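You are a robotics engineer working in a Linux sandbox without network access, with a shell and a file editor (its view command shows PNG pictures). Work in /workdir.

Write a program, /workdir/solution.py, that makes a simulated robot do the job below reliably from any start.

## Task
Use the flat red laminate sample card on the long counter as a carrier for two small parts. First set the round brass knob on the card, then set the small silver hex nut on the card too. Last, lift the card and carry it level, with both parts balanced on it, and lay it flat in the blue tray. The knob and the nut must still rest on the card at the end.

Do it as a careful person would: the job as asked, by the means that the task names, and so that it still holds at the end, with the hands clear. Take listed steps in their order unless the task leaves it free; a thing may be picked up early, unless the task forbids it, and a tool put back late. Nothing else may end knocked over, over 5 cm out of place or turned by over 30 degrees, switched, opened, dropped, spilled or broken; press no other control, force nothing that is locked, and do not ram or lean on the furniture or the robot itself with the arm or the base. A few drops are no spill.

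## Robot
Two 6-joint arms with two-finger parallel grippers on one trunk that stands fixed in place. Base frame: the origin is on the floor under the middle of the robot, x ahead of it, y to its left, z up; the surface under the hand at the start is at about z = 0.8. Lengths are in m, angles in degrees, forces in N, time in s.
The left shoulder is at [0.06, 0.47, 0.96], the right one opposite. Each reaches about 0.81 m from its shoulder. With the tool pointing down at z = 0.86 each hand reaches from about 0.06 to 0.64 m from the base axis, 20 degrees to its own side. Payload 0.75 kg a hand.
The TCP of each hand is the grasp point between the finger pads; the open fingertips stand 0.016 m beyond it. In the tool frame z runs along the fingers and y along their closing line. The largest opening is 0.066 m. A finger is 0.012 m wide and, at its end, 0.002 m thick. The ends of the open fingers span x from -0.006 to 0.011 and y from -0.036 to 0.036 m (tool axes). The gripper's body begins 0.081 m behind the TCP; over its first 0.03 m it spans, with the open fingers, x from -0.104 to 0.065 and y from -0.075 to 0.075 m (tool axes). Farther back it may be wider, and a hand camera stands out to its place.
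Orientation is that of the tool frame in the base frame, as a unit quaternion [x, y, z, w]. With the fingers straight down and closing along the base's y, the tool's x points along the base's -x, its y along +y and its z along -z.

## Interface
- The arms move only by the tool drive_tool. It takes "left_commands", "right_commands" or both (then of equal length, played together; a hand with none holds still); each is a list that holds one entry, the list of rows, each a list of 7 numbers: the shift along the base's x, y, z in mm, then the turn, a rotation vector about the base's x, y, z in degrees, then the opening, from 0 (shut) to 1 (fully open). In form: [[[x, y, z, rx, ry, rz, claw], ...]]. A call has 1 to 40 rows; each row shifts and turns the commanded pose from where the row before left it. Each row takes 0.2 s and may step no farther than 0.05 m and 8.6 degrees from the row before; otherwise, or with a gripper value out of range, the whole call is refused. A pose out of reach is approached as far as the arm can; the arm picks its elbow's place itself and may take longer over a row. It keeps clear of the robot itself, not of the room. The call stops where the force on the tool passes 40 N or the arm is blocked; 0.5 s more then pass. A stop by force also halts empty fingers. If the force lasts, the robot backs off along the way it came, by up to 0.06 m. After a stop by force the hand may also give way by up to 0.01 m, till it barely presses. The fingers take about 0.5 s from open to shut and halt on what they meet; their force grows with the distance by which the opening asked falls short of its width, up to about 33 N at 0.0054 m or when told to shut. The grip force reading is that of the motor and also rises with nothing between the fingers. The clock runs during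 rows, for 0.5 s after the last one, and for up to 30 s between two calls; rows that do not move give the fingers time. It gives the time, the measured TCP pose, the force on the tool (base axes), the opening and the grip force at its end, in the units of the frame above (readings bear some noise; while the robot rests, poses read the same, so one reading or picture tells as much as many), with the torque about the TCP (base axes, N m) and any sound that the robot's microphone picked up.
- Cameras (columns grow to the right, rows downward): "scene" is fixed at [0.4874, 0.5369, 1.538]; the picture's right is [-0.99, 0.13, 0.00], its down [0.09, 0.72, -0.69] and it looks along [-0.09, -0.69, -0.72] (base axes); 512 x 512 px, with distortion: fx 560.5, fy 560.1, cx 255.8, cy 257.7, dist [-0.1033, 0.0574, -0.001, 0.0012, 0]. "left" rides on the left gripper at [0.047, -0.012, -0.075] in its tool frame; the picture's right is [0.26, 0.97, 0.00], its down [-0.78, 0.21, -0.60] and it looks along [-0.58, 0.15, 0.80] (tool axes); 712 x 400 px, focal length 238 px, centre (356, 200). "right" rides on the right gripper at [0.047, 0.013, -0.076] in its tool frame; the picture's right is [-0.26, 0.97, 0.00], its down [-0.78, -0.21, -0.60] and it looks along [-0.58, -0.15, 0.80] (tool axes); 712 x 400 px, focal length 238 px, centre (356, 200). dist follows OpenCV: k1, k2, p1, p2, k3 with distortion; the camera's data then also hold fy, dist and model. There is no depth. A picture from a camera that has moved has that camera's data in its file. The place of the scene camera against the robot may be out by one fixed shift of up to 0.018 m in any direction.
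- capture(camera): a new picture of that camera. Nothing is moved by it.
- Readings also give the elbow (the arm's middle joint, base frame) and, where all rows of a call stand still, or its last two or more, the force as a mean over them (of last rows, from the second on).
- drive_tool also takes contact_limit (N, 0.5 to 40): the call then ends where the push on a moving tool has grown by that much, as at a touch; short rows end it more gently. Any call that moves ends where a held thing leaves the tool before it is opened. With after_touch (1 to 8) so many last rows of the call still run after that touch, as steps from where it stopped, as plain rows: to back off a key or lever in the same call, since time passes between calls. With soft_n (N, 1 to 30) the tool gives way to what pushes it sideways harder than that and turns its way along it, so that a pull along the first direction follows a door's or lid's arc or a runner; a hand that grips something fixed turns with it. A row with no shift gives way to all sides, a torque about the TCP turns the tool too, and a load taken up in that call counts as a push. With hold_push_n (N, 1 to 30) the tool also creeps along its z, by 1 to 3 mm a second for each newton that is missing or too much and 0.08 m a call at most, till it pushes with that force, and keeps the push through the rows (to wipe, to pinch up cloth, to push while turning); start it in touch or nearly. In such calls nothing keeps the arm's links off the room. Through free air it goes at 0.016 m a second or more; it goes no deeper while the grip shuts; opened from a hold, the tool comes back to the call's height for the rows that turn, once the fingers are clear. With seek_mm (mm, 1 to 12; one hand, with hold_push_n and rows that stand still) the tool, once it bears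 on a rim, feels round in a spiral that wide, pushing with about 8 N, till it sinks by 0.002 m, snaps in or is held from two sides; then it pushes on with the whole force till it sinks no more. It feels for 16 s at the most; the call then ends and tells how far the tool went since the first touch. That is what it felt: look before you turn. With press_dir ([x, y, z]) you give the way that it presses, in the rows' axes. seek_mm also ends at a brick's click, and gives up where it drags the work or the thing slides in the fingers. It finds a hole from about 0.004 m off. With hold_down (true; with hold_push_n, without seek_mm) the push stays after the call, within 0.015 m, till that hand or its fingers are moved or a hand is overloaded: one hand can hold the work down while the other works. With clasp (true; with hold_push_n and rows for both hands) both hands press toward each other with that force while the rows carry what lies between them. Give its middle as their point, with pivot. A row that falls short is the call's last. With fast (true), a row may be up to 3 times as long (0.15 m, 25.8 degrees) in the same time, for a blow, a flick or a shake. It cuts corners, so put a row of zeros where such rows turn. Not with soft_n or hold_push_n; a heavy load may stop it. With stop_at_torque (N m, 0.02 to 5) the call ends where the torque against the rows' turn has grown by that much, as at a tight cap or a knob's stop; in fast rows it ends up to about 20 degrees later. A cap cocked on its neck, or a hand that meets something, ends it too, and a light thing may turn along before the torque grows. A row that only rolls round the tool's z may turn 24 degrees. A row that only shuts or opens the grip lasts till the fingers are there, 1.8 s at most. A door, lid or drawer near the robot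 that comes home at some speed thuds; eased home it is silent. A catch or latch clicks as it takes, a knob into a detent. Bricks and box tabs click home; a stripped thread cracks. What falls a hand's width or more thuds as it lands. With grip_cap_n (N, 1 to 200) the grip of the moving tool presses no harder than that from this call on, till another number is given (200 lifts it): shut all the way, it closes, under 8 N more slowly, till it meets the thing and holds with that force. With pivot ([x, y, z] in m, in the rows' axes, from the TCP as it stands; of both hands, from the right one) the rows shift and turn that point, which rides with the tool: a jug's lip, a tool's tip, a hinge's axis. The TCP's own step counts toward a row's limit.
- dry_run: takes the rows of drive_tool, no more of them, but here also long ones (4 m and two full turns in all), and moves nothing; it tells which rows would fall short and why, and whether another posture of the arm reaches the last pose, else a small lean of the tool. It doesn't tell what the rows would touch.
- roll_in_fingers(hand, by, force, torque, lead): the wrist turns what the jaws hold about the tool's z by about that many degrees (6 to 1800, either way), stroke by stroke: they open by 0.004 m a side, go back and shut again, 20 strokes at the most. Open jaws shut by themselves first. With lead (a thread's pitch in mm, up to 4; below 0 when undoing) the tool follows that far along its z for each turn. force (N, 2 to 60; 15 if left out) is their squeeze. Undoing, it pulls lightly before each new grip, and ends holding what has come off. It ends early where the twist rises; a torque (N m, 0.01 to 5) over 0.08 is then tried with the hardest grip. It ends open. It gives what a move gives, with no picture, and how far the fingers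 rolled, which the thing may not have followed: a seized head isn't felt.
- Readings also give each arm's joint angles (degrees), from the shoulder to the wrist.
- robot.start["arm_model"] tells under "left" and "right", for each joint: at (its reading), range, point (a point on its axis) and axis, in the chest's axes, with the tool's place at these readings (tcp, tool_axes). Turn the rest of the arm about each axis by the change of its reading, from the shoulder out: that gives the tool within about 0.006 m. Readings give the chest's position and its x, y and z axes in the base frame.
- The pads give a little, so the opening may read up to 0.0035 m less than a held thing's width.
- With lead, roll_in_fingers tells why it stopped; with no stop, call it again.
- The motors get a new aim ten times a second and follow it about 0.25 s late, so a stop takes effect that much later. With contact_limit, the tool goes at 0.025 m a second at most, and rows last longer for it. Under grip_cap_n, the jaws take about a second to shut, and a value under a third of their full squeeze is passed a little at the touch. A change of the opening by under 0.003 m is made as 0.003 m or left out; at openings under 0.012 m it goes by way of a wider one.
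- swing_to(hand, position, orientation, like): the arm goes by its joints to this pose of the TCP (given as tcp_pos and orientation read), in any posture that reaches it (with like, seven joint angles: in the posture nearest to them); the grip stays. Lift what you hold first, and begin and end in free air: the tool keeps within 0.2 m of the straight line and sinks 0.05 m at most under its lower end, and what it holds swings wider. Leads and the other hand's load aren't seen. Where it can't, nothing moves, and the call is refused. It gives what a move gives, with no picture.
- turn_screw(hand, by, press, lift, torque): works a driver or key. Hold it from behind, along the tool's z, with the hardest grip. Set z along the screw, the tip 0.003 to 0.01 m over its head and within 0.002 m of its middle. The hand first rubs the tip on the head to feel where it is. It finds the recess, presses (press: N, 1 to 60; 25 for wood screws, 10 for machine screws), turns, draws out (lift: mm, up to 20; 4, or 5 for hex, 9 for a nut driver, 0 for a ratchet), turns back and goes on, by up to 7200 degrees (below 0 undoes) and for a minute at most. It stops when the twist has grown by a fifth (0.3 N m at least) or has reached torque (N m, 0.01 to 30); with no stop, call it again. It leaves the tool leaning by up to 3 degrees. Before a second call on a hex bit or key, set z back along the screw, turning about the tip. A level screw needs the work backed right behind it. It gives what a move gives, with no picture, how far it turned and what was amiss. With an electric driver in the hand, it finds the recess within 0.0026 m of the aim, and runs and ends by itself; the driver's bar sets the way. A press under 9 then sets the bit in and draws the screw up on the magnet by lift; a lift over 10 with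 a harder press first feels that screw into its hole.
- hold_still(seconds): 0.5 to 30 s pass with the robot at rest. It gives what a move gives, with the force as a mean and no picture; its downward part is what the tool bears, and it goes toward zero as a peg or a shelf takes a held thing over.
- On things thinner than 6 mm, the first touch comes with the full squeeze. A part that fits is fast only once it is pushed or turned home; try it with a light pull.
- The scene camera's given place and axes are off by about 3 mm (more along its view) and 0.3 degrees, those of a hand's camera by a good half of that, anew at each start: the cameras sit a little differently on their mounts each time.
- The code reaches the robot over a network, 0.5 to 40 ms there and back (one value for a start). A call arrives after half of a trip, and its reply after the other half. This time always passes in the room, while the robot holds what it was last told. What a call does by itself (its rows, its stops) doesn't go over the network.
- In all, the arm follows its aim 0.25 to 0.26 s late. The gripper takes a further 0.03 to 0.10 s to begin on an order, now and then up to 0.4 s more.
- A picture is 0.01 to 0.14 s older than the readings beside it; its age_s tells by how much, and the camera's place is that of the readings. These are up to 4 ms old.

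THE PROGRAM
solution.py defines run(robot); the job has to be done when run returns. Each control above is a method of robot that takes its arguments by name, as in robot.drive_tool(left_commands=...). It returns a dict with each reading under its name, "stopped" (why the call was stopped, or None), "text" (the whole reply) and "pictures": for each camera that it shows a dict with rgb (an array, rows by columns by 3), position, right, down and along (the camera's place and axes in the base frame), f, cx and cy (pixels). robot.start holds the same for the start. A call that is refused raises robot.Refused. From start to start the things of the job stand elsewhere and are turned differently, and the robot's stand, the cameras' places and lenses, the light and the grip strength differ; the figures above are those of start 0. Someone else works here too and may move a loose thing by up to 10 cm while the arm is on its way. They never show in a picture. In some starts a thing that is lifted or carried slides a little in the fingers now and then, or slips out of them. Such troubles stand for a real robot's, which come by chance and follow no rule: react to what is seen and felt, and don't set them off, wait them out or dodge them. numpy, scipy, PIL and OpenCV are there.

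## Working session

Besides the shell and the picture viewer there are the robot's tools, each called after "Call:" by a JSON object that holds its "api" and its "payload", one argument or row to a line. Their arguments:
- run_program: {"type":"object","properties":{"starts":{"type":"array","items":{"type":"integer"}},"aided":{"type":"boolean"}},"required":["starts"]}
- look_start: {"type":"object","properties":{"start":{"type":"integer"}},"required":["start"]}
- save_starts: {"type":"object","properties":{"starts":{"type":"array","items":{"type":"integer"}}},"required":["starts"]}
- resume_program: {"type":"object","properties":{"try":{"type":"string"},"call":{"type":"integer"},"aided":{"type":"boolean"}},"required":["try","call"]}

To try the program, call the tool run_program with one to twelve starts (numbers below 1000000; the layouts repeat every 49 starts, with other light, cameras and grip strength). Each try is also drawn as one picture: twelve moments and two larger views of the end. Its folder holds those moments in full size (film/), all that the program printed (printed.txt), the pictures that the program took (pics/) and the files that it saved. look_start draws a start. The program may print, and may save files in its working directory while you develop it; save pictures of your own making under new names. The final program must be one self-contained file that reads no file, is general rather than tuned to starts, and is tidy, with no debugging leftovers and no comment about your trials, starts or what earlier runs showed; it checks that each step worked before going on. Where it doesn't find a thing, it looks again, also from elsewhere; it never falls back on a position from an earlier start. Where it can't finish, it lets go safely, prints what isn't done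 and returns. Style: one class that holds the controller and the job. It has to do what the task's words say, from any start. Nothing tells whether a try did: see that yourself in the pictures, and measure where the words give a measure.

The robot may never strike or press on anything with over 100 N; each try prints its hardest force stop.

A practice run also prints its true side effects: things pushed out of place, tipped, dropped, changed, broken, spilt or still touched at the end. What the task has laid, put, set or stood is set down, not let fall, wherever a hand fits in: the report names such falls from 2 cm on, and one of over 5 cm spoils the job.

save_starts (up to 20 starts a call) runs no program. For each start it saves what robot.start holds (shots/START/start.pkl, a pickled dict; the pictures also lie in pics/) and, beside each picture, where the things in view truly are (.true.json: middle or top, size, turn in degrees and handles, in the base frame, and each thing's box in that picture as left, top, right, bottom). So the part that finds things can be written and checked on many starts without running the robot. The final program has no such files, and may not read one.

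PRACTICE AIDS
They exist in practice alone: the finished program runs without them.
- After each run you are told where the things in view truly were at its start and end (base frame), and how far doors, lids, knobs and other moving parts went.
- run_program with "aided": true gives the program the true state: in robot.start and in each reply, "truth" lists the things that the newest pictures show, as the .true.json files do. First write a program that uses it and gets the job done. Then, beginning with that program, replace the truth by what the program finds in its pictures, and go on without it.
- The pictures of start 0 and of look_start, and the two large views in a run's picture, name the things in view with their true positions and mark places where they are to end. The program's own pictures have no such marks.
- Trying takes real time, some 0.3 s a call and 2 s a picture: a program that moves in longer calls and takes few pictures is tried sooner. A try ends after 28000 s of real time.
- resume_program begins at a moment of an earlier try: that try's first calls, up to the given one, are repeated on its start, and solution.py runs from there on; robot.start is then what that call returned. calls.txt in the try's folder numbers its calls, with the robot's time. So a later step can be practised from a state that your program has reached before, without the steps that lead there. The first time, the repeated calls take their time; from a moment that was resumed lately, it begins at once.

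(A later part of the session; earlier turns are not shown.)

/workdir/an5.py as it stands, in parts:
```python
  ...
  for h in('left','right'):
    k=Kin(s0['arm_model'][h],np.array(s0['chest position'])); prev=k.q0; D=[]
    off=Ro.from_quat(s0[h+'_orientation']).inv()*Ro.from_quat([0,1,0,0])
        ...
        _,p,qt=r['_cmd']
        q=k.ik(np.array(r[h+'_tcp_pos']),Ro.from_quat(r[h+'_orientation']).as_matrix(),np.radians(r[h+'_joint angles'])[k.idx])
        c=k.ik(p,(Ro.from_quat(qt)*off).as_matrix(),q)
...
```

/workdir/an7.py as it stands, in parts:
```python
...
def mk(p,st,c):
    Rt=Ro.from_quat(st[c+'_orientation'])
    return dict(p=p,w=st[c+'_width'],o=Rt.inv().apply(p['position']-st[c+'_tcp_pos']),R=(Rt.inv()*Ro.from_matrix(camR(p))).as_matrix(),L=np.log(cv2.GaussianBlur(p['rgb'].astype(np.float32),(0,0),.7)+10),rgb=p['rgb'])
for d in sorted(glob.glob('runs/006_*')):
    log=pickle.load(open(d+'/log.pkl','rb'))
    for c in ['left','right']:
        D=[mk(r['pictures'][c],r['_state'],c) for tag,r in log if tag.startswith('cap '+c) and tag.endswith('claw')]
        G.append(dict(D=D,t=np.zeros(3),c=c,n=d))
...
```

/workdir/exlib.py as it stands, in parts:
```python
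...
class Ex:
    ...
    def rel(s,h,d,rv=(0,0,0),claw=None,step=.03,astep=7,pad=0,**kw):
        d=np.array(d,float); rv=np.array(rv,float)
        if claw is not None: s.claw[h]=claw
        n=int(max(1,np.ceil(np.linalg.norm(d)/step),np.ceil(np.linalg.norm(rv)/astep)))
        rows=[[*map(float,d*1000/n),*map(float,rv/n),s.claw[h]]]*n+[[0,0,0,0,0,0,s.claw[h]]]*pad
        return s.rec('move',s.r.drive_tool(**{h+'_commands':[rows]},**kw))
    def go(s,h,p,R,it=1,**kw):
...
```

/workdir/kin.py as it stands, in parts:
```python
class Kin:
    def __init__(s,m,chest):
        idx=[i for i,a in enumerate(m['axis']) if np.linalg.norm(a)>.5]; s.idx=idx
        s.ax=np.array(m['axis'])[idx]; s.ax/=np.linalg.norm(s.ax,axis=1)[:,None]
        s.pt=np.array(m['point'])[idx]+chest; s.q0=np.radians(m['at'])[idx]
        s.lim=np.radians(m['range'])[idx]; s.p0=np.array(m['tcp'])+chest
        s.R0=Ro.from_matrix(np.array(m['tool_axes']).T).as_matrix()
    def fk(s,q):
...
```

View /workdir/m.png

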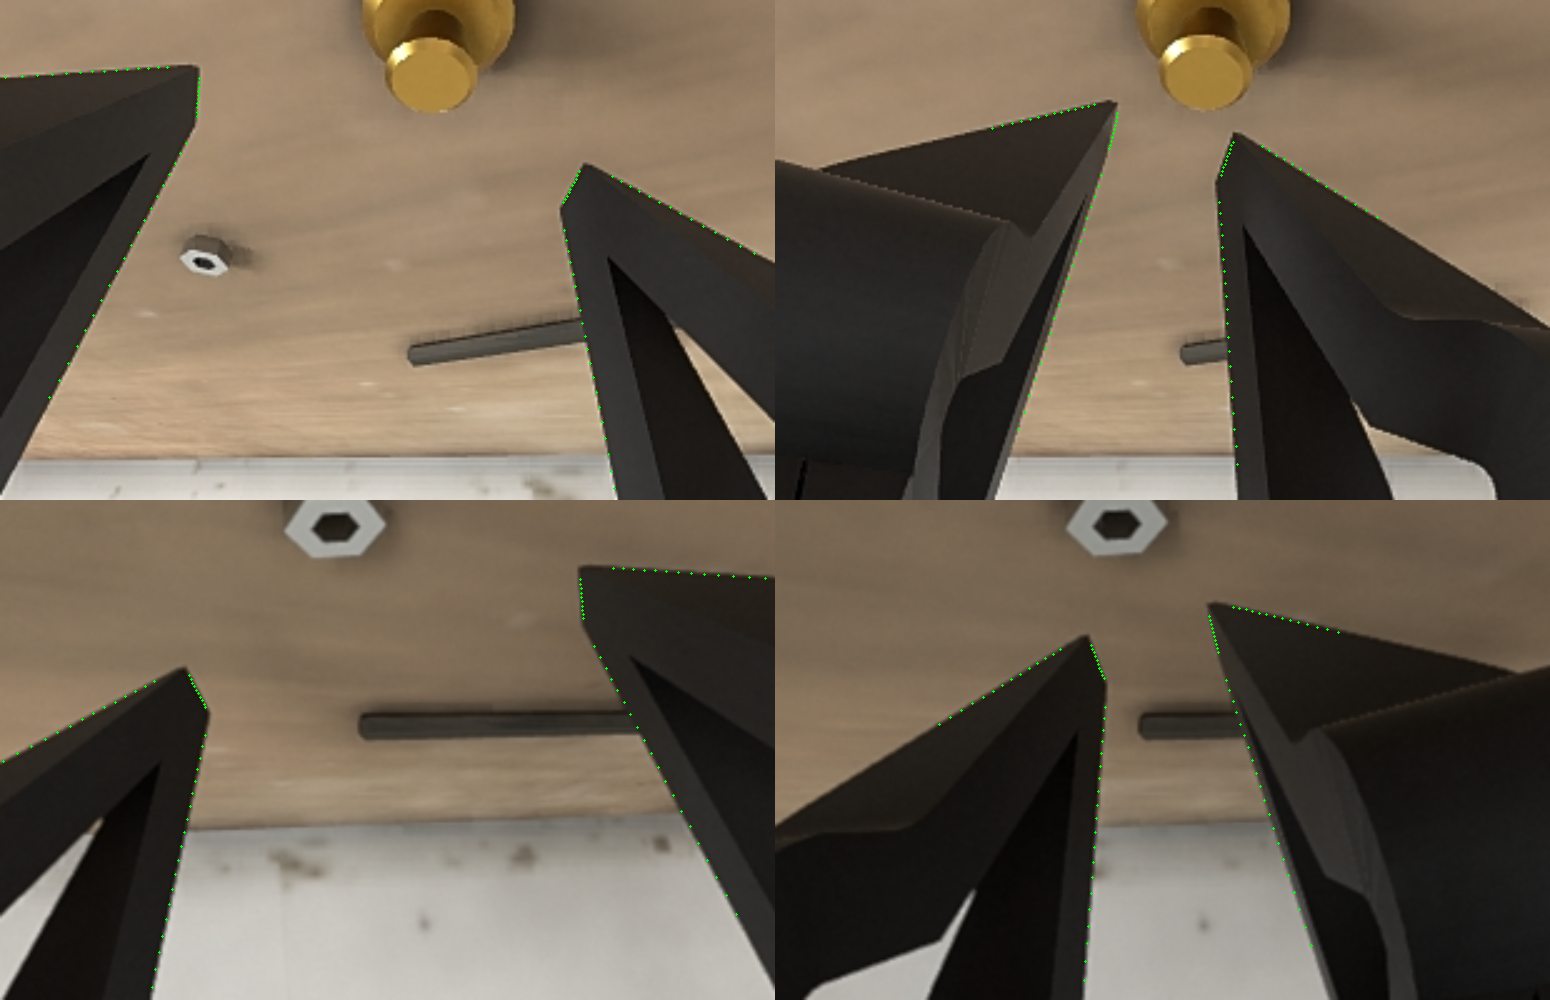

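```bash
cd /workdir; cat > sol.py <<'E'
"""Set a brass knob and a hex nut on the red card, then carry the card level into the blue tray.

Lengths are in metres and angles in radians. A hand pose is [x, y, z, heading, tilt]: x, y is the
place of the pads, z the height of the fingertips, and the fingers lean by tilt toward heading.
The closing line is always level, so a thing set down with the tilt it was taken with lies flat.
"""
from types import SimpleNamespace as Record

import cv2
import numpy as np
from scipy.linalg import block_diag
from scipy.ndimage import map_coordinates
from scipy.spatial.transform import Rotation

DEG = np.pi / 180
UP = np.array([0, 0, 1.0, 0, 0])
COUNTER = 0.8
TRAY_FLOOR = 0.004
SIDES = {"left": 1, "right": -1}
PARTS = ("knob", "nut")

# half: half sizes of the footprint; corners: of that footprint (4 is a rectangle);
# layers: (scale, height) of the outline that the cameras see; cell: step of the search grid.
SHAPES = {
    "card": Record(half=(0.0425, 0.0275), corners=4, height=0.006, cell=0.002,
                   layers=((1, 0), (1, 0.006)), turns=np.arange(0, 180, 5) * DEG,
                   opening=0.066, grip_height=0, grip_width=(0.049, 0.058)),
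    "knob": Record(half=(0.016, 0.016), corners=36, height=0.026, cell=0.001,
                   layers=((1, 0), (1, 0.0055), (0.8, 0.0085)), turns=[0],
                   opening=0.044, grip_height=0.012, grip_width=(0.008, 0.019)),
    "nut": Record(half=(0.0092, 0.0092), corners=6, height=0.007, cell=0.0008,
                  layers=((1, 0.007),), turns=np.arange(0, 60, 10) * DEG,
                  opening=0.034, grip_height=0, grip_width=(0.011, 0.02)),
    "tray": Record(half=(0.13, 0.08), corners=4, height=0.04, cell=0.004,
                   layers=((1, 0), (1, 0.04)), turns=np.arange(0, 180, 4) * DEG),
}
SLOTS = {"knob": 0.016, "nut": 0.028}
WEIGHTS = {"card": 4, "knob": 6, "nut": 1}

# The hand, in tool axes. FINGER is the outline of one finger, with y counted from its pad.
FULL_OPENING = 0.066
PAD = np.array([0.0045, 0, 0.0125])
TIP = np.array([0.0085, 0, 0.016])
FINGER = np.array([[0.0148, 0.0162, -0.0154], [0.0085, 0.0024, 0.0163], [0.0085, 0, 0.0163],
                   [-0.001, 0, 0.0163], [-0.0191, 0.005, -0.0334]])
UPPER_ARM, FOREARM, WRIST = 0.306, 0.3, 0.2
EASY_REACH, FULL_REACH = 0.54, 0.59
TILTS = np.arange(0, 46, 5) * DEG

# The joints: how far their zeros may be off, and how far they trail their command.
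ZERO_SPREAD = np.array([1.2, 0.9, 0.9, 3.0, 2.5, 1.5]) * DEG
PLAY = np.array([0.1, 0.25, 0.25, 0.5, 0.5, 0.4]) * DEG
FRICTION = np.array([0.13, 0.5, 0.5, 0.1, 0.2, 0.15]) * DEG
FRICTION_PER_LEVER = np.array([0, 1.4, 0, 0, 0, 0]) * DEG
SAG_PER_LEVER = np.array([0, -2.5, -0.5, 0, 0, 0]) * DEG

TRAVEL, FAR_LOOK, NEAR_LOOK = 0.17, 0.1, 0.035
ROUNDS = 16


class CardCarrier:
    """Finds the things, controls the two arms and does the job. A step that fails raises
    RuntimeError; the job then looks at everything again and goes on from what it sees."""

    def __init__(self, robot):
        self.robot = robot
        self.reading = robot.start
        self.arms = {hand: self.build_arm(hand) for hand in SIDES}
        self.colours = {camera: self.counter_colour(picture)
                        for camera, picture in robot.start["pictures"].items()}
        self.things = {}
        self.scene_shift = np.zeros(2)
        self.delivered = False

    # ---------------------------------------------------------------- kinematics

    def build_arm(self, hand):
        start = self.robot.start
        model, picture = start["arm_model"][hand], start["pictures"][hand]
        chest = np.array(start["chest position"])
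        joints = [i for i, axis in enumerate(model["axis"]) if any(axis)]
        axes = np.array(model["axis"])[joints]
        points = np.array(model["point"])[joints] + chest
        position, turn = self.tool_reading(hand)
        camera = self.camera_model(picture)
        arm = Record(
            hand=hand, axes=axes / np.linalg.norm(axes, axis=1, keepdims=True), points=points,
            shoulder=points[1], home=np.radians(model["at"])[joints],
            limits=np.radians(model["range"])[joints].T, tcp=model["tcp"] + chest,
            tool=Rotation.from_matrix(np.transpose(model["tool_axes"])).as_matrix(),
            lens_position=(camera.position - position) @ turn, lens_axes=turn.T @ camera.axes,
            lens_shift=None, zeros=np.zeros(6), spread=np.diag(ZERO_SPREAD ** 2),
            command=(position, turn), way=np.ones(6), trail=np.zeros((2, 6)),
            opening=FULL_OPENING, held=None, parked=False)
        arm.joints = self.inverse(arm, position, turn, arm.home)
        arm.goal = self.hand_pose(arm)
        return arm

    def tool_reading(self, hand):
        return (np.array(self.reading[hand + "_tcp_pos"]),
                Rotation.from_quat(self.reading[hand + "_orientation"]).as_matrix())

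    @staticmethod
    def forward(arm, joints):
        """The tool's position, axes and Jacobian at these joint angles."""
        turn, shift, axes, points = np.eye(3), np.zeros(3), [], []
        for axis, point, angle in zip(arm.axes, arm.points, joints - arm.home):
            axes.append(turn @ axis)
            points.append(turn @ point + shift)
            step = cv2.Rodrigues(axis * angle)[0]
            shift = shift + turn @ (point - step @ point)
            turn = turn @ step
        position = turn @ arm.tcp + shift
        jacobian = np.hstack([np.cross(axes, position - points), axes]).T
        return position, turn @ arm.tool, jacobian

    def inverse(self, arm, position, turn, joints):
        for _ in range(80):
            here, axes, jacobian = self.forward(arm, joints)
            error = np.r_[position - here, Rotation.from_matrix(turn @ axes.T).as_rotvec()]
            if np.abs(error).max() < 2e-5:
                return joints
            step = np.linalg.solve(jacobian.T @ jacobian + 1e-6 * np.eye(6), jacobian.T @ error)
            joints = np.clip(joints + step / max(1, np.abs(step).max() / 0.3), *arm.limits)
        raise RuntimeError(f"the {arm.hand} arm cannot take the pose")

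    @staticmethod
    def tool_frame(pose):
        """The TCP and the tool's axes for a hand pose or an array of them."""
        angles = np.stack([pose[..., 3], np.pi - pose[..., 4]], -1)
        turn = Rotation.from_euler("ZY", angles).as_matrix()
        inset = np.concatenate([(turn @ PAD)[..., :2], (turn @ TIP)[..., 2:]], -1)
        return pose[..., :3] - inset, turn

    def hand_pose(self, arm):
        """Where the hand truly is, as far as the readings and the learnt joint zeros tell."""
        position, turn, _ = self.forward(arm, arm.joints + arm.zeros)
        heading = np.arctan2(-turn[0, 1], turn[1, 1])
        return np.r_[(position + turn @ PAD)[:2], (position + turn @ TIP)[2], heading,
                     np.arcsin(-turn[2, 0])]

    def backed(self, pose, distance):
        """The pose drawn back along the fingers, so that the hand's camera sees its spot."""
        return pose - np.r_[self.tool_frame(pose)[1] @ [0.12 * distance, 0, distance], 0, 0]

    @staticmethod
    def wrapped(angle, period=2 * np.pi):
        return (angle + period / 2) % period - period / 2

    # ---------------------------------------------------------------- motion

    def lag(self, arm, joints):
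        """How far the command has to lead the joints, for the way that each of them is going."""
        lever = np.abs(self.forward(arm, joints)[2][2])
        return (arm.way * (FRICTION + FRICTION_PER_LEVER * lever) + SAG_PER_LEVER * lever
                + np.where(arm.way > 0, *arm.trail))

    def send(self, arm, steps, **options):
        """Plays the steps, updates the arm's joints and returns why it was stopped, if it was."""
        rows = [[*map(float, step), arm.opening / FULL_OPENING] for step in steps]
        before = arm.joints
        for first in range(0, len(rows), 40):
            self.reading = self.robot.drive_tool(
                **{arm.hand + "_commands": [rows[first:first + 40]]}, **options)
            if self.reading["stopped"]:
                break
        seed = np.radians(np.delete(self.reading[arm.hand + "_joint angles"], 2))
        arm.joints = self.inverse(arm, *self.tool_reading(arm.hand), seed)
        arm.spread += np.diag(PLAY ** 2 * min(1, np.abs(arm.joints - before).max() / (30 * DEG)))
        if self.reading["stopped"]:
            arm.command = self.tool_reading(arm.hand)
            arm.goal = self.hand_pose(arm)
        return self.reading["stopped"]

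    def waypoints(self, arm, pose, pace):
        """Joint readings along a straight path of the wrist, kept within the arm's reach."""
        change = pose - arm.goal
        count = int(max(np.linalg.norm(change[:3]) / pace, np.abs(change[3:]).max() / (4 * pace)))
        shares = np.linspace(0, 1, count + 2)[:, None]
        positions, turns = self.tool_frame(arm.goal + shares * change)
        wrists = positions - WRIST * turns[..., 2] - arm.shoulder
        wrists = wrists[0] + shares * (wrists[-1] - wrists[0])
        room = np.sqrt(FULL_REACH ** 2 - wrists[:, 2:] ** 2)
        wrists[:, :2] *= np.minimum(1, room / np.linalg.norm(wrists[:, :2], axis=1, keepdims=True))
        joints, path = arm.joints + arm.zeros, []
        for wrist, turn in zip(wrists[1:], turns[1:]):
            joints = self.inverse(arm, arm.shoulder + wrist + WRIST * turn[:, 2], turn, joints)
            path.append(joints - arm.zeros)
        return path

    def move(self, arm, pose, pace=0.03, free=True):
        """Moves by about pace a row. In free air, the error at the end corrects the next lead."""
        arm.parked = False
        for _ in range(3):
            steps, last = [], arm.joints
            for joints in self.waypoints(arm, pose, pace):
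                going = np.abs(joints - last) > 0.04 * DEG
                arm.way = np.where(going, np.sign(joints - last), arm.way)
                last = np.where(going, joints, last)
                position, turn, _ = self.forward(arm, joints + self.lag(arm, joints))
                shift = 1000 * (position - arm.command[0])
                spin = Rotation.from_matrix(turn @ arm.command[1].T).as_rotvec(degrees=True)
                count = 1 + int(max(np.linalg.norm(shift) / 45, np.linalg.norm(spin) / 8))
                steps += [np.r_[shift, spin] / count] * count
                arm.command = position, turn
            arm.goal = pose.copy()
            stopped = self.send(arm, steps + [np.zeros(6)])
            if arm.held and not self.holds(arm):
                raise RuntimeError(f"the {arm.held} slipped out of the fingers")
            if not stopped:
                if free:
                    error = np.clip(joints - arm.joints, -DEG, DEG)
                    arm.trail += error * (0.75 + 0.25 * np.array([arm.way, -arm.way]))
                return
            pace = min(pace, 0.01)
        raise RuntimeError(f"the {arm.hand} arm is blocked")

    def set_fingers(self, arm, opening, rows=4):
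        before = arm.opening
        for arm.opening in np.linspace(before, opening, 2)[1:]:
            self.send(arm, [np.zeros(6)] * rows)

    def holds(self, arm):
        low, high = SHAPES[arm.held].grip_width
        return low < self.reading[arm.hand + "_width"] < high

    def travel(self, arm, pose, distance):
        """Brings an empty hand, over everything on the counter, to that distance from the pose."""
        for other in self.arms.values():
            if other is not arm:
                self.park(other)
        target = self.backed(pose, distance)
        if np.linalg.norm(target[:2] - arm.goal[:2]) > 0.09:
            self.rise(arm)
            self.move(arm, self.backed(pose, max(distance, TRAVEL)))
        self.move(arm, target, 0.02)

    def rise(self, arm):
        missing = COUNTER + 0.14 - arm.goal[2]
        if missing > 0.01:
            self.move(arm, self.backed(arm.goal, missing / np.cos(arm.goal[4])), 0.02)

    def park(self, arm):
        if not arm.parked:
            side = SIDES[arm.hand]
            self.rise(arm)
            self.move(arm, np.array([0.12, 0.22 * side, COUNTER + 0.22, -70 * DEG * side, 0]))
            arm.parked = True

    def touch_down(self, arm, pose):
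        """Lowers the hand in short steps till it is held up; returns how far above the pose."""
        self.move(arm, pose + 0.014 * UP, 0.008)
        self.move(arm, pose + 0.009 * UP, 0.004)
        for height in np.arange(0.007, -0.018, -0.002):
            self.move(arm, pose + height * UP, 0.004, free=False)
            reached = self.hand_pose(arm)[2] - pose[2]
            if reached - height > 0.003:
                arm.goal[2] = pose[2] + reached
                return reached
        raise RuntimeError("nothing bears the hand where the surface should be")

    # ---------------------------------------------------------------- pictures

    @staticmethod
    def camera_model(picture):
        axes = np.transpose([picture["right"], picture["down"], picture["along"]])
        dist = picture.get("dist", np.zeros(5))
        return Record(position=np.array(picture["position"]),
                      axes=Rotation.from_matrix(axes).as_matrix(),
                      focal=np.array([picture["f"], picture.get("fy", picture["f"])]),
                      centre=np.array([picture["cx"], picture["cy"]]),
                      radial=[dist[4], dist[1], dist[0], 1])

    @staticmethod
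    def project(view, points):
        local = (points - view.position) @ view.axes
        flat = local[..., :2] / np.maximum(local[..., 2:], 1e-3)
        radius = np.minimum((flat ** 2).sum(-1, keepdims=True), 1)
        return flat * np.polyval(view.radial, radius) * view.focal + view.centre

    @staticmethod
    def sample(image, pixels):
        """The image's values at these pixels; zero outside it."""
        return cv2.remap(np.float32(image), np.float32(pixels), None, cv2.INTER_LINEAR)

    @staticmethod
    def chroma(rgb):
        """Redness, yellowness and brightness, as logarithms that shade does not change."""
        level = np.log(cv2.GaussianBlur(np.float32(rgb), (0, 0), 0.8) + 4)
        return np.dstack([level[..., 0] - level[..., 1], level[..., 1] - level[..., 2],
                          level[..., 1]])

    def counter_colour(self, picture):
        """The counter's colour in a camera; all others are judged against it."""
        grid = np.stack(np.meshgrid(np.linspace(0.35, 0.75, 60), np.linspace(-0.4, 0.4, 90),
                                    COUNTER), -1)[:, :, 0]
        seen = self.sample(self.chroma(picture["rgb"]),
                           self.project(self.camera_model(picture), grid)).reshape(-1, 3)
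        seen = seen[seen[:, 2] > np.percentile(seen[:, 2], 90) - 0.7]
        return np.median(seen, 0) * [1, 1, 0]

    def look(self, camera):
        picture = self.robot.capture(camera=camera)["pictures"][camera]
        view = self.camera_model(picture)
        view.rgb, view.arm = np.float32(picture["rgb"]), self.arms.get(camera)
        red, yellow, view.level = np.moveaxis(self.chroma(view.rgb) - self.colours[camera], -1, 0)
        warmth = red + yellow
        view.masks = {
            "counter": (warmth > -0.13) & (red < 0.14) & (yellow < 0.2) & (view.level > 3.3),
            "card": (red > 0.3) & (yellow < 0.3),
            "knob": (yellow > 0.3) & (red < 0.4),
            "nut": (warmth < -0.15) & (warmth > -0.5) & (view.level > 3.7),
            "tray": warmth < -0.55}
        if view.arm:
            arm = view.arm
            turn = view.axes @ arm.lens_axes.T
            view.joints = self.inverse(arm, view.position - turn @ arm.lens_position, turn,
                                       arm.joints)
            if arm.lens_shift is None:
                arm.lens_shift = self.lens_shift(view)
            self.aim(view, arm.zeros)
        else:
            view.position[:2] += self.scene_shift
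        return view

    def aim(self, view, zeros):
        """Puts a hand's camera where it is if the joints' zeros are these."""
        arm = view.arm
        position, turn, _ = self.forward(arm, view.joints + zeros)
        view.position = position + turn @ (arm.lens_position + arm.lens_shift)
        view.axes = turn @ arm.lens_axes

    @staticmethod
    def solve(misfit, state, prior, information, tolerance):
        """Robust least squares with a prior. Returns the state, its information and the misfits."""
        for _ in range(4):
            errors = misfit(state)
            slopes = np.transpose([misfit(state + 1e-5 * unit) - errors
                                   for unit in np.eye(len(state))]) / 1e-5
            weights = 1 / (1 + (errors / tolerance) ** 2) ** 2
            weights *= min(1, 16 / max(weights.sum(), 1)) / (0.5 * tolerance) ** 2
            total = information + slopes.T @ (slopes * weights[:, None])
            state = state - np.linalg.solve(
                total, slopes.T @ (weights * errors) + information @ (state - prior))
        return state, total, misfit(state)

    def lens_shift(self, view):
        """How the camera sits on its mount, from where it sees the outline of the fingers."""
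        arm = view.arm
        lens = Record(**{**vars(view), "position": arm.lens_position, "axes": arm.lens_axes})
        finger = FINGER + [0, self.reading[arm.hand + "_width"] / 2, 0]
        points = np.array([np.linspace(*(finger[i:i + 2] * [1, side, 1]), 18)[3:-3]
                           for side in (-1, 1) for i in (0, 2, 3)])
        shift = np.zeros(3)
        for reach in (12, 6, 3):
            pixels = self.project(lens, points - shift)
            along = pixels[:, -1:] - pixels[:, :1]
            normals = along[..., ::-1] * [1, -1] / np.linalg.norm(along, axis=-1, keepdims=True)
            steps = np.arange(-reach, reach + 0.1, 0.25)
            lines = pixels[:, :, None] + steps[:, None] * normals[:, :, None]
            levels = self.sample(view.level, lines.reshape(-1, len(steps), 2))
            contrast = np.abs(levels[:, 4:] - levels[:, :-4])
            found = pixels + steps[2 + contrast.argmax(1)].reshape(6, -1, 1) * normals
            clear = contrast.max(1) > 0.15

            def misfit(state):
                return ((self.project(lens, points - state) - found) * normals).sum(-1).ravel()[clear]

            shift = self.solve(misfit, shift, np.zeros(3), np.eye(3) / 0.002 ** 2, reach / 3)[0]
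        return shift

    # ---------------------------------------------------------------- finding things

    @staticmethod
    def footprint(name):
        shape = SHAPES[name]
        if shape.corners == 4:
            return np.array([[1, 1], [-1, 1], [-1, -1], [1, -1]]) * shape.half
        angles = np.arange(shape.corners) * 2 * np.pi / shape.corners
        return np.c_[np.cos(angles), np.sin(angles)] * shape.half

    @staticmethod
    def turned(points, angle):
        cos, sin = np.cos(angle), np.sin(angle)
        return points @ np.array([[cos, sin], [-sin, cos]])

    def local(self, thing, points):
        return self.turned(points - thing.xy, -thing.yaw)

    def inset(self, thing, points):
        """How far these places lie inside the thing's footprint; negative outside it."""
        shape, local = SHAPES[thing.name], self.local(thing, points)
        if shape.corners == 4:
            return (shape.half - np.abs(local)).min(-1)
        return shape.half[0] - np.linalg.norm(local, axis=-1)

    def support(self, name, xy):
        """The height of what a thing lies on at this place."""
        card, tray = self.things.get("card"), self.things.get("tray")
        if name in PARTS and card and self.inset(card, xy) > 0:
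            return card.base + SHAPES["card"].height
        if name != "tray" and tray and self.inset(tray, xy) > 0:
            return COUNTER + TRAY_FLOOR
        return COUNTER

    @staticmethod
    def evidence(view, name):
        """1 where the picture shows the thing's colour, -1 where it shows a surface under it."""
        under = {"tray": [], "card": ["tray"]}.get(name, ["tray", "card"]) + ["counter"]
        own = view.masks[name]
        return np.where(own, 1.0, -1.0 * np.any([view.masks[other] for other in under], 0))

    def search(self, view, name, centre, radius, known=None):
        """The best match of the thing's footprint in a top view of the counter, and its score."""
        shape = SHAPES[name]
        base = self.support(name, centre) if known else COUNTER
        ticks = np.arange(-radius, radius, shape.cell)
        grid = np.stack(np.meshgrid(centre[0] + ticks, centre[1] + ticks,
                                    base + np.mean(shape.layers, 0)[1]), -1)[:, :, 0]
        pixels = self.project(view, grid)
        evidence = self.sample(self.evidence(view, name), pixels)
        bias = -2.0 * ((grid[..., 0] < 0.22) | (grid[..., 0] > 0.82))
        if known:
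            bias -= np.minimum(np.linalg.norm(grid[..., :2] - known.xy, axis=-1), 0.1)
        size = int(1.7 * np.hypot(*shape.half) / shape.cell)
        cells = np.dstack(np.meshgrid(*[np.arange(-size, size + 1) * shape.cell] * 2))

        def mean_over(scale, yaw):
            mask = np.zeros(cells.shape[:2], np.uint8)
            corners = self.turned(self.footprint(name), yaw) * scale / shape.cell + size
            return np.float32(cv2.fillConvexPoly(mask, np.int32(16 * corners), 1, shift=4))

        def unit(mask):
            return mask / mask.sum()

        best = Record(score=-np.inf)
        for yaw in shape.turns:
            inside = mean_over(0.92, yaw)
            band = mean_over(1.45, yaw) - mean_over(1.1, yaw)
            score = bias.copy()
            if name == "nut":
                hole = mean_over(0.35, yaw)
                inside -= mean_over(0.55, yaw)
                depth = cv2.filter2D(self.sample(view.level, pixels), -1, unit(inside) - unit(hole))
                score += np.clip(4 * depth, -1, 1) / 2 - 0.5
            score += cv2.filter2D(evidence, -1, unit(inside) - unit(band), borderType=0)
            peak = np.unravel_index(score.argmax(), score.shape)
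            if score[peak] > best.score:
                best = Record(name=name, xy=grid[peak][:2], yaw=yaw, score=score[peak] / 1)
        best.base = self.support(name, best.xy)
        return best

    def outline(self, thing, place):
        """Points of the thing's visible body when it lies at place, which is x, y and yaw."""
        flat = self.turned(self.footprint(thing.name), place[2])
        return np.vstack([np.c_[place[:2] + scale * flat, np.full(len(flat), thing.base + height)]
                          for scale, height in SHAPES[thing.name].layers])

    def edges(self, view, thing, place, reach):
        """Looks for the thing's edge across its expected silhouette. Returns, for each edge
        found, its mix of outline points, pixel and normal, and the number of places tried."""
        pixels = self.project(view, self.outline(thing, place))
        hull = cv2.convexHull(np.float32(pixels), returnPoints=False).ravel()
        sides = pixels[np.roll(hull, -1)] - pixels[hull]
        lengths = np.linalg.norm(sides, axis=1)
        along = np.interp(np.linspace(0, lengths.sum(), 120, endpoint=False),
                          np.r_[0, np.cumsum(lengths)], np.arange(len(hull) + 1))
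        side, share = along.astype(int), along[:, None] % 1
        unit = np.eye(len(pixels))
        mix = unit[hull[side]] * (1 - share) + unit[np.roll(hull, -1)[side]] * share
        normals = (sides[:, ::-1] * [1, -1] / lengths[:, None])[side]
        steps = np.linspace(-reach, reach, 25)
        lines = (mix @ pixels)[:, None] + steps[:, None] * normals[:, None]
        colour, kind = self.sample(view.rgb, lines), self.sample(self.evidence(view, thing.name), lines)
        if thing.name == "nut":
            outside = np.linalg.norm(colour[:, -1] - colour[:, 0], axis=1) > 15
        else:
            colour /= colour.sum(-1, keepdims=True) + 12
            outside = kind[:, -3:].mean(1) < -0.6
        inner, outer = colour[:, :3].mean(1, keepdims=True), colour[:, -3:].mean(1, keepdims=True)
        cover = ((colour - outer) * (inner - outer)).sum(-1) / (((inner - outer) ** 2).sum(-1) + 1e-9)
        offsets = (np.clip(cover, -0.2, 1.2).mean(1) - 0.5) * 25 * (steps[1] - steps[0])
        valid = outside & (kind[:, :3].mean(1) > 0.6)
        return mix[valid], (mix @ pixels + offsets[:, None] * normals)[valid], normals[valid], 120

    def refine(self, view, thing):
        """Fits the thing's silhouette. A hand's camera sees from it how high and how level it
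        truly is, so the zeros of that arm's joints are fitted along."""
        arm = view.arm
        prior = np.r_[thing.xy, thing.yaw, 0, arm.zeros if arm else []]
        information = np.diag(1 / np.array([0.03, 0.03, 0.3, 0.35]) ** 2)
        if arm:
            information = block_diag(information, np.linalg.inv(arm.spread))
        size = min(SHAPES[thing.name].half) * view.focal[0] / np.linalg.norm(
            view.position - np.r_[thing.xy, thing.base])
        state, thing.cover = prior, 0
        for share in (0.3, 0.2, 0.1, 0, 0):
            reach = max(share * size, min(3.5, 0.25 * size), 1.5)
            mix, found, normals, tried = self.edges(view, thing, state[:3], reach)
            if len(mix) < 12:
                break

            def misfit(trial):
                if arm:
                    self.aim(view, trial[4:])
                expected = mix @ self.project(view, self.outline(thing, trial[:3]))
                return ((expected - found) * normals).sum(1) + trial[3]

            state, total, errors = self.solve(misfit, state, prior, information,
                                              max(0.7, share * size / 2))
            thing.cover = np.sum(np.abs(errors) < 0.8) / tried
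        change = state - prior
        thing.surprise = change[4:] @ information[4:, 4:] @ change[4:]
        if thing.cover > 0.2:
            thing.xy, thing.yaw = state[:2], state[2]
            if arm:
                arm.zeros, arm.spread = state[4:], np.linalg.inv(total)[4:, 4:]
        if arm:
            self.aim(view, arm.zeros)

    def find(self, view, name, near=True):
        """Looks for the thing in a view, near its known place or anywhere, and notes it."""
        known = self.things.get(name) if near else None
        if known:
            thing = self.search(view, name, known.xy, 0.13 + 1.5 * SHAPES[name].half[0], known)
        else:
            thing = self.search(view, name, np.array([0.5, -0.05]), 0.58)
        thing.cover = thing.surprise = 0
        if thing.score < 0.5:
            return None
        if view.arm or name not in PARTS:
            self.refine(view, thing)
            if thing.cover <= 0.2:
                return None
        self.things[name] = thing
        return thing
E
cat > mock.py <<'E'
import pickle,glob,json,numpy as np,cv2,importlib,sys,time
import sol
from sol import *
np.set_printoptions(precision=2,suppress=True,linewidth=200)
NAMES={'card':'laminate sample','knob':'cabinet knob','nut':'hex nut','tray':'parts tray'}
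class Mock:
    def __init__(s,n): s.start=pickle.load(open(f'shots/{n}/start.pkl','rb')); s.pic=None
    def capture(s,camera): return {'pictures':{camera:s.pic or s.start['pictures'][camera]}}
def truth0(n):
    T={}
    for c in ['scene','left','right']:
        for t in json.load(open(f'shots/{n}/pics/000_{c}.true.json'))['things']: T.setdefault(t['name'],t)
    return T
def err(th,t):
    per={'card':180,'tray':180,'nut':60,'knob':1e-9}[th.name]
    return (th.xy-t['centre'][:2])*1000,(np.degrees(th.yaw)-t['yaw']+per/2)%per-per/2
E
cat > t1.py <<'E'
from mock import *
for d in sorted(glob.glob('runs/00[56]_*')):
    n=int(d.split('start')[1]); m=Mock(n); J=CardCarrier(m)
    print(d,{k:v[:2].round(2).tolist() for k,v in J.colours.items()})
    for tag,r in pickle.load(open(d+'/log.pkl','rb')):
        if not tag.startswith('cap'): continue
        cam=tag.split()[1]; m.pic=r['pictures'][cam]; J.reading=r['_state']
        if cam!='scene':
            J.arms[cam].joints=np.radians(np.delete(r['_state'][cam+'_joint angles'],2)); J.arms[cam].spread+=np.diag(PLAY**2)*.5
        v=J.look(cam)
        names=list(NAMES)[::-1] if cam=='scene' else [k for k in NAMES if k in tag or NAMES[k] in tag]
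        if cam=='scene': names=['tray','card','knob','nut']
        o=''
        for k in names:
            t0=time.time(); th=J.find(v,k,near=cam!='scene')
            if th is None or NAMES[k] not in r['_truth']: o+=f' {k} NONE'; continue
            e=err(th,r['_truth'][NAMES[k]])
            o+=f' | {k} {e[0].round(1)} {e[1]:.1f} s{th.score:.2f} c{th.cover:.2f} x{th.surprise:.1f} {time.time()-t0:.1f}s'
        if cam!='scene': o+=f' z {np.degrees(J.arms[cam].zeros).round(1)} lens {J.arms[cam].lens_shift*1000}'
        if o and d[5:8]=='006' and names: print('  ',tag[4:],o)
E
python3 t1.py 2>&1 | head -120
```

```text
runs/005_start1 {'scene': [0.18, 0.23], 'right': [0.04, 0.14], 'left': [0.16, 0.23]}
runs/005_start10 {'scene': [0.16, 0.24], 'right': [0.15, 0.22], 'left': [0.2, 0.25]}
runs/005_start22 {'scene': [0.09, 0.2], 'right': [0.14, 0.22], 'left': [0.12, 0.22]}
runs/005_start4 {'scene': [0.23, 0.27], 'right': [0.28, 0.29], 'left': [0.17, 0.25]}
runs/006_start12 {'scene': [0.14, 0.18], 'right': [0.15, 0.2], 'left': [0.14, 0.21]}
   scene parked  | tray [ -0.9 -11.7] 0.3 s1.66 c0.75 x0.0 0.2s | card [-3.7 -7.7] 0.4 s1.68 c0.73 x0.0 0.5s | knob [-2. -8.] 0.0 s1.94 c0.00 x0.0 0.2s | nut [-1.4 -8.8] -21.0 s1.54 c0.00 x0.0 1.1s
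   left cabinet knob  | knob [14.6 -0.8] -0.0 s1.77 c0.66 x1.2 0.1s z [ 0.1  0.2 -0.  -1.3 -2.5 -0.2] lens [1.47 0.19 0.25]
   left cabinet knob claw  | knob [21.6 -6.1] -0.0 s1.60 c0.61 x2.9 0.1s z [ 0.1  0.5  0.  -1.6 -5.1 -0.2] lens [1.47 0.19 0.25]
   left cabinet knob claw  | knob [26.2 -9.9] -0.0 s1.58 c0.63 x1.8 0.1s z [ 0.1  0.7  0.  -1.4 -6.8 -0.2] lens [1.47 0.19 0.25]
   left cabinet knob claw  | knob [ 28.3 -12.1] 0.0 s1.57 c0.65 x0.8 0.1s z [ 0.1  0.8  0.  -1.3 -7.7 -0.1] lens [1.47 0.19 0.25]
   left cabinet knob claw  | knob [ 29.5 -13.9] -0.0 s1.57 c0.68 x0.5 0.1s z [ 0.1  1.   0.1 -1.2 -8.3 -0.1] lens [1.47 0.19 0.25]
   left cabinet knob low  | knob [ 26.9 -11.8] -0.0 s1.56 c0.70 x0.0 0.1s z [ 0.1  0.9  0.1 -1.2 -8.2 -0.2] lens [1.47 0.19 0.25]
   right hex nut  | nut [ 2.2 -4.3] 29.6 s1.98 c1.00 x0.3 0.2s z [ 0.1 -0.2 -0.1 -1.1  0.6 -0.2] lens [-0.19  0.47  1.82]
   right hex nut claw  | nut [ 3.  -3.4] 29.9 s2.00 c1.00 x0.2 0.2s z [ 0.1 -0.1 -0.  -1.1  0.  -0.2] lens [-0.19  0.47  1.82]
   right hex nut claw  | nut [ 3.1 -3.5] 29.9 s2.00 c0.99 x0.0 0.2s z [ 0.1 -0.  -0.  -1.1 -0.1 -0.2] lens [-0.19  0.47  1.82]
   right hex nut claw  | nut [ 3.1 -3.1] 29.7 s2.00 c1.00 x0.0 0.2s z [ 0.  -0.  -0.  -1.1 -0.1 -0.2] lens [-0.19  0.47  1.82]
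   right hex nut claw  | nut [ 3.2 -3.3] 29.8 s2.00 c1.00 x0.0 0.2s z [ 0.1 -0.  -0.  -1.1 -0.2 -0.2] lens [-0.19  0.47  1.82]
   right hex nut low  | nut [ 3.  -3.3] 29.7 s2.00 c1.00 x0.0 0.2s z [ 0.   0.  -0.  -1.1 -0.2 -0.2] lens [-0.19  0.47  1.82]
runs/006_start13 {'scene': [0.16, 0.26], 'right': [0.06, 0.17], 'left': [0.14, 0.19]}
   scene parked  | tray [-0.1  2.4] -0.4 s1.96 c0.95 x0.0 0.2s | card [-2.7  3.8] -0.5 s1.74 c0.74 x0.0 0.6s | knob [-2.  4.] 0.0 s1.51 c0.00 x0.0 0.3s | nut [-161.4   53.6] 11.0 s0.72 c0.00 x0.0 1.2s
   left cabinet knob  | knob [12.3 17.6] -0.0 s1.91 c0.86 x0.4 0.1s z [ 0.1 -0.4 -0.2 -0.8 -0.8  0. ] lens [ 0.97  0.47 -1.03]
   left cabinet knob claw  | knob [13.2  9.1] -0.0 s1.90 c0.69 x0.6 0.1s z [ 0.  -0.2 -0.2 -0.4 -1.7 -0. ] lens [ 0.97  0.47 -1.03]
   left cabinet knob claw  | knob [14.2  6.8] -0.0 s1.91 c0.68 x0.2 0.1s z [-0.  -0.1 -0.2 -0.  -2.2 -0. ] lens [ 0.97  0.47 -1.03]
   left cabinet knob claw  | knob [14.9  4.7] 0.0 s1.91 c0.71 x0.2 0.1s z [-0.1 -0.1 -0.2  0.3 -2.6 -0.1] lens [ 0.97  0.47 -1.03]
   left cabinet knob claw  | knob [16.2  3.6] 0.0 s1.88 c0.72 x0.1 0.1s z [-0.1 -0.1 -0.2  0.3 -3.  -0.1] lens [ 0.97  0.47 -1.03]
   left cabinet knob low  | knob [16.2  1. ] 0.0 s1.77 c0.57 x0.4 0.1s z [-0.1  0.  -0.2  0.6 -3.5 -0.1] lens [ 0.97  0.47 -1.03]
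   right hex nut  nut NONE z [0. 0. 0. 0. 0. 0.] lens [ 2.06  2.26 -2.28]
   right hex nut claw  nut NONE z [0. 0. 0. 0. 0. 0.] lens [ 2.06  2.26 -2.28]
   right hex nut claw  nut NONE z [0. 0. 0. 0. 0. 0.] lens [ 2.06  2.26 -2.28]
   right hex nut claw  nut NONE z [0. 0. 0. 0. 0. 0.] lens [ 2.06  2.26 -2.28]
   right hex nut claw  nut NONE z [0. 0. 0. 0. 0. 0.] lens [ 2.06  2.26 -2.28]
   right hex nut low  nut NONE z [0. 0. 0. 0. 0. 0.] lens [ 2.06  2.26 -2.28]
runs/006_start19 {'scene': [0.1, 0.18], 'right': [0.09, 0.14], 'left': [0.11, 0.17]}
   scene parked  | tray [-5.1 -2.7] 0.0 s1.59 c0.85 x0.0 0.2s | card [-5.3 -1.7] -0.8 s1.24 c0.55 x0.0 0.5s | knob [-4. -3.] 0.0 s1.76 c0.00 x0.0 0.2s | nut [-5.  -1.4] 7.0 s1.14 c0.00 x0.0 1.1s
   left cabinet knob  | knob [3.5 4.4] -0.0 s1.87 c0.81 x0.2 0.1s z [ 0.  -0.3 -0.2 -0.2  0.1 -0. ] lens [ 3.2  -0.2  -1.39]
   left cabinet knob claw  knob NONE z [ 0.  -0.3 -0.2 -0.2  0.1 -0. ] lens [ 3.2  -0.2  -1.39]
   left cabinet knob claw  knob NONE z [ 0.  -0.3 -0.2 -0.2  0.1 -0. ] lens [ 3.2  -0.2  -1.39]
   left cabinet knob claw  knob NONE z [ 0.  -0.3 -0.2 -0.2  0.1 -0. ] lens [ 3.2  -0.2  -1.39]
   left cabinet knob claw  knob NONE z [ 0.  -0.3 -0.2 -0.2  0.1 -0. ] lens [ 3.2  -0.2  -1.39]
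   left cabinet knob low  knob NONE z [ 0.  -0.3 -0.2 -0.2  0.1 -0. ] lens [ 3.2  -0.2  -1.39]
   right hex nut  | nut [ 9.  13.8] -27.4 s1.74 c0.93 x0.6 0.2s z [ 0.2  0.  -0.  -1.9 -1.  -0.1] lens [ 2.71 -0.83 -1.42]
   right hex nut claw  | nut [3.7 1.5] -28.0 s1.94 c0.84 x1.4 0.1s z [ 0.4  0.1  0.1 -3.6  0.2 -0.2] lens [ 2.71 -0.83 -1.42]
   right hex nut claw  | nut [ 1.2 -0.9] -28.1 s1.87 c0.85 x0.3 0.2s z [ 0.4  0.1  0.1 -3.7  0.9 -0.3] lens [ 2.71 -0.83 -1.42]
   right hex nut claw  | nut [-0.8 -3.3] -26.2 s1.83 c0.90 x0.3 0.2s z [ 0.4  0.1  0.1 -3.9  1.5 -0.3] lens [ 2.71 -0.83 -1.42]
   right hex nut claw  | nut [-0.3 -5.4] -24.9 s1.54 c0.64 x0.8 0.2s z [ 0.6  0.   0.1 -4.7  1.9 -0.3] lens [ 2.71 -0.83 -1.42]
   right hex nut low  | nut [-2.1 -4. ] -26.7 s1.93 c0.82 x0.4 0.2s z [ 0.5 -0.   0.1 -4.   1.9 -0.4] lens [ 2.71 -0.83 -1.42]
runs/006_start2 {'scene': [0.15, 0.2], 'right': [0.1, 0.1], 'left': [0.12, 0.22]}
   scene parked  tray NONE | card [  8.2 -13.1] 0.5 s1.78 c0.83 x0.0 0.5s | knob [  7. -13.] 0.0 s1.58 c0.00 x0.0 0.2s | nut [  9.4 -15.8] -21.0 s1.80 c0.00 x0.0 1.2s
   left cabinet knob  | knob [14.8  2.8] -0.0 s1.93 c0.76 x0.5 0.1s z [ 0.1 -0.5 -0.3 -0.9 -0.1  0. ] lens [-1.49 -1.62 -0.52]
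   left cabinet knob claw  | knob [10.9  0.3] -0.0 s1.94 c0.73 x0.2 0.1s z [ 0.1 -0.4 -0.2 -1.4 -0.3 -0. ] lens [-1.49 -1.62 -0.52]
   left cabinet knob claw  | knob [10.8  1.4] 0.0 s1.92 c0.78 x0.1 0.1s z [ 0.2 -0.3 -0.2 -1.7 -0.2 -0.1] lens [-1.49 -1.62 -0.52]
   left cabinet knob claw  | knob [10.5  2.6] -0.0 s1.93 c0.82 x0.0 0.1s z [ 0.3 -0.3 -0.2 -1.9 -0.  -0.1] lens [-1.49 -1.62 -0.52]
   left cabinet knob claw  | knob [10.8  2.6] -0.0 s1.86 c0.72 x0.0 0.1s z [ 0.3 -0.3 -0.2 -2.1 -0.  -0.1] lens [-1.49 -1.62 -0.52]
   left cabinet knob low  | knob [7.7 1.8] 0.0 s1.91 c0.66 x0.0 0.1s z [ 0.3 -0.3 -0.2 -2.   0.2 -0.1] lens [-1.49 -1.62 -0.52]
   right hex nut  nut NONE z [0. 0. 0. 0. 0. 0.] lens [ 0.81  1.49 -2.8 ]
   right hex nut claw  nut NONE z [0. 0. 0. 0. 0. 0.] lens [ 0.81  1.49 -2.8 ]
   right hex nut claw  nut NONE z [0. 0. 0. 0. 0. 0.] lens [ 0.81  1.49 -2.8 ]
   right hex nut claw  nut NONE z [0. 0. 0. 0. 0. 0.] lens [ 0.81  1.49 -2.8 ]
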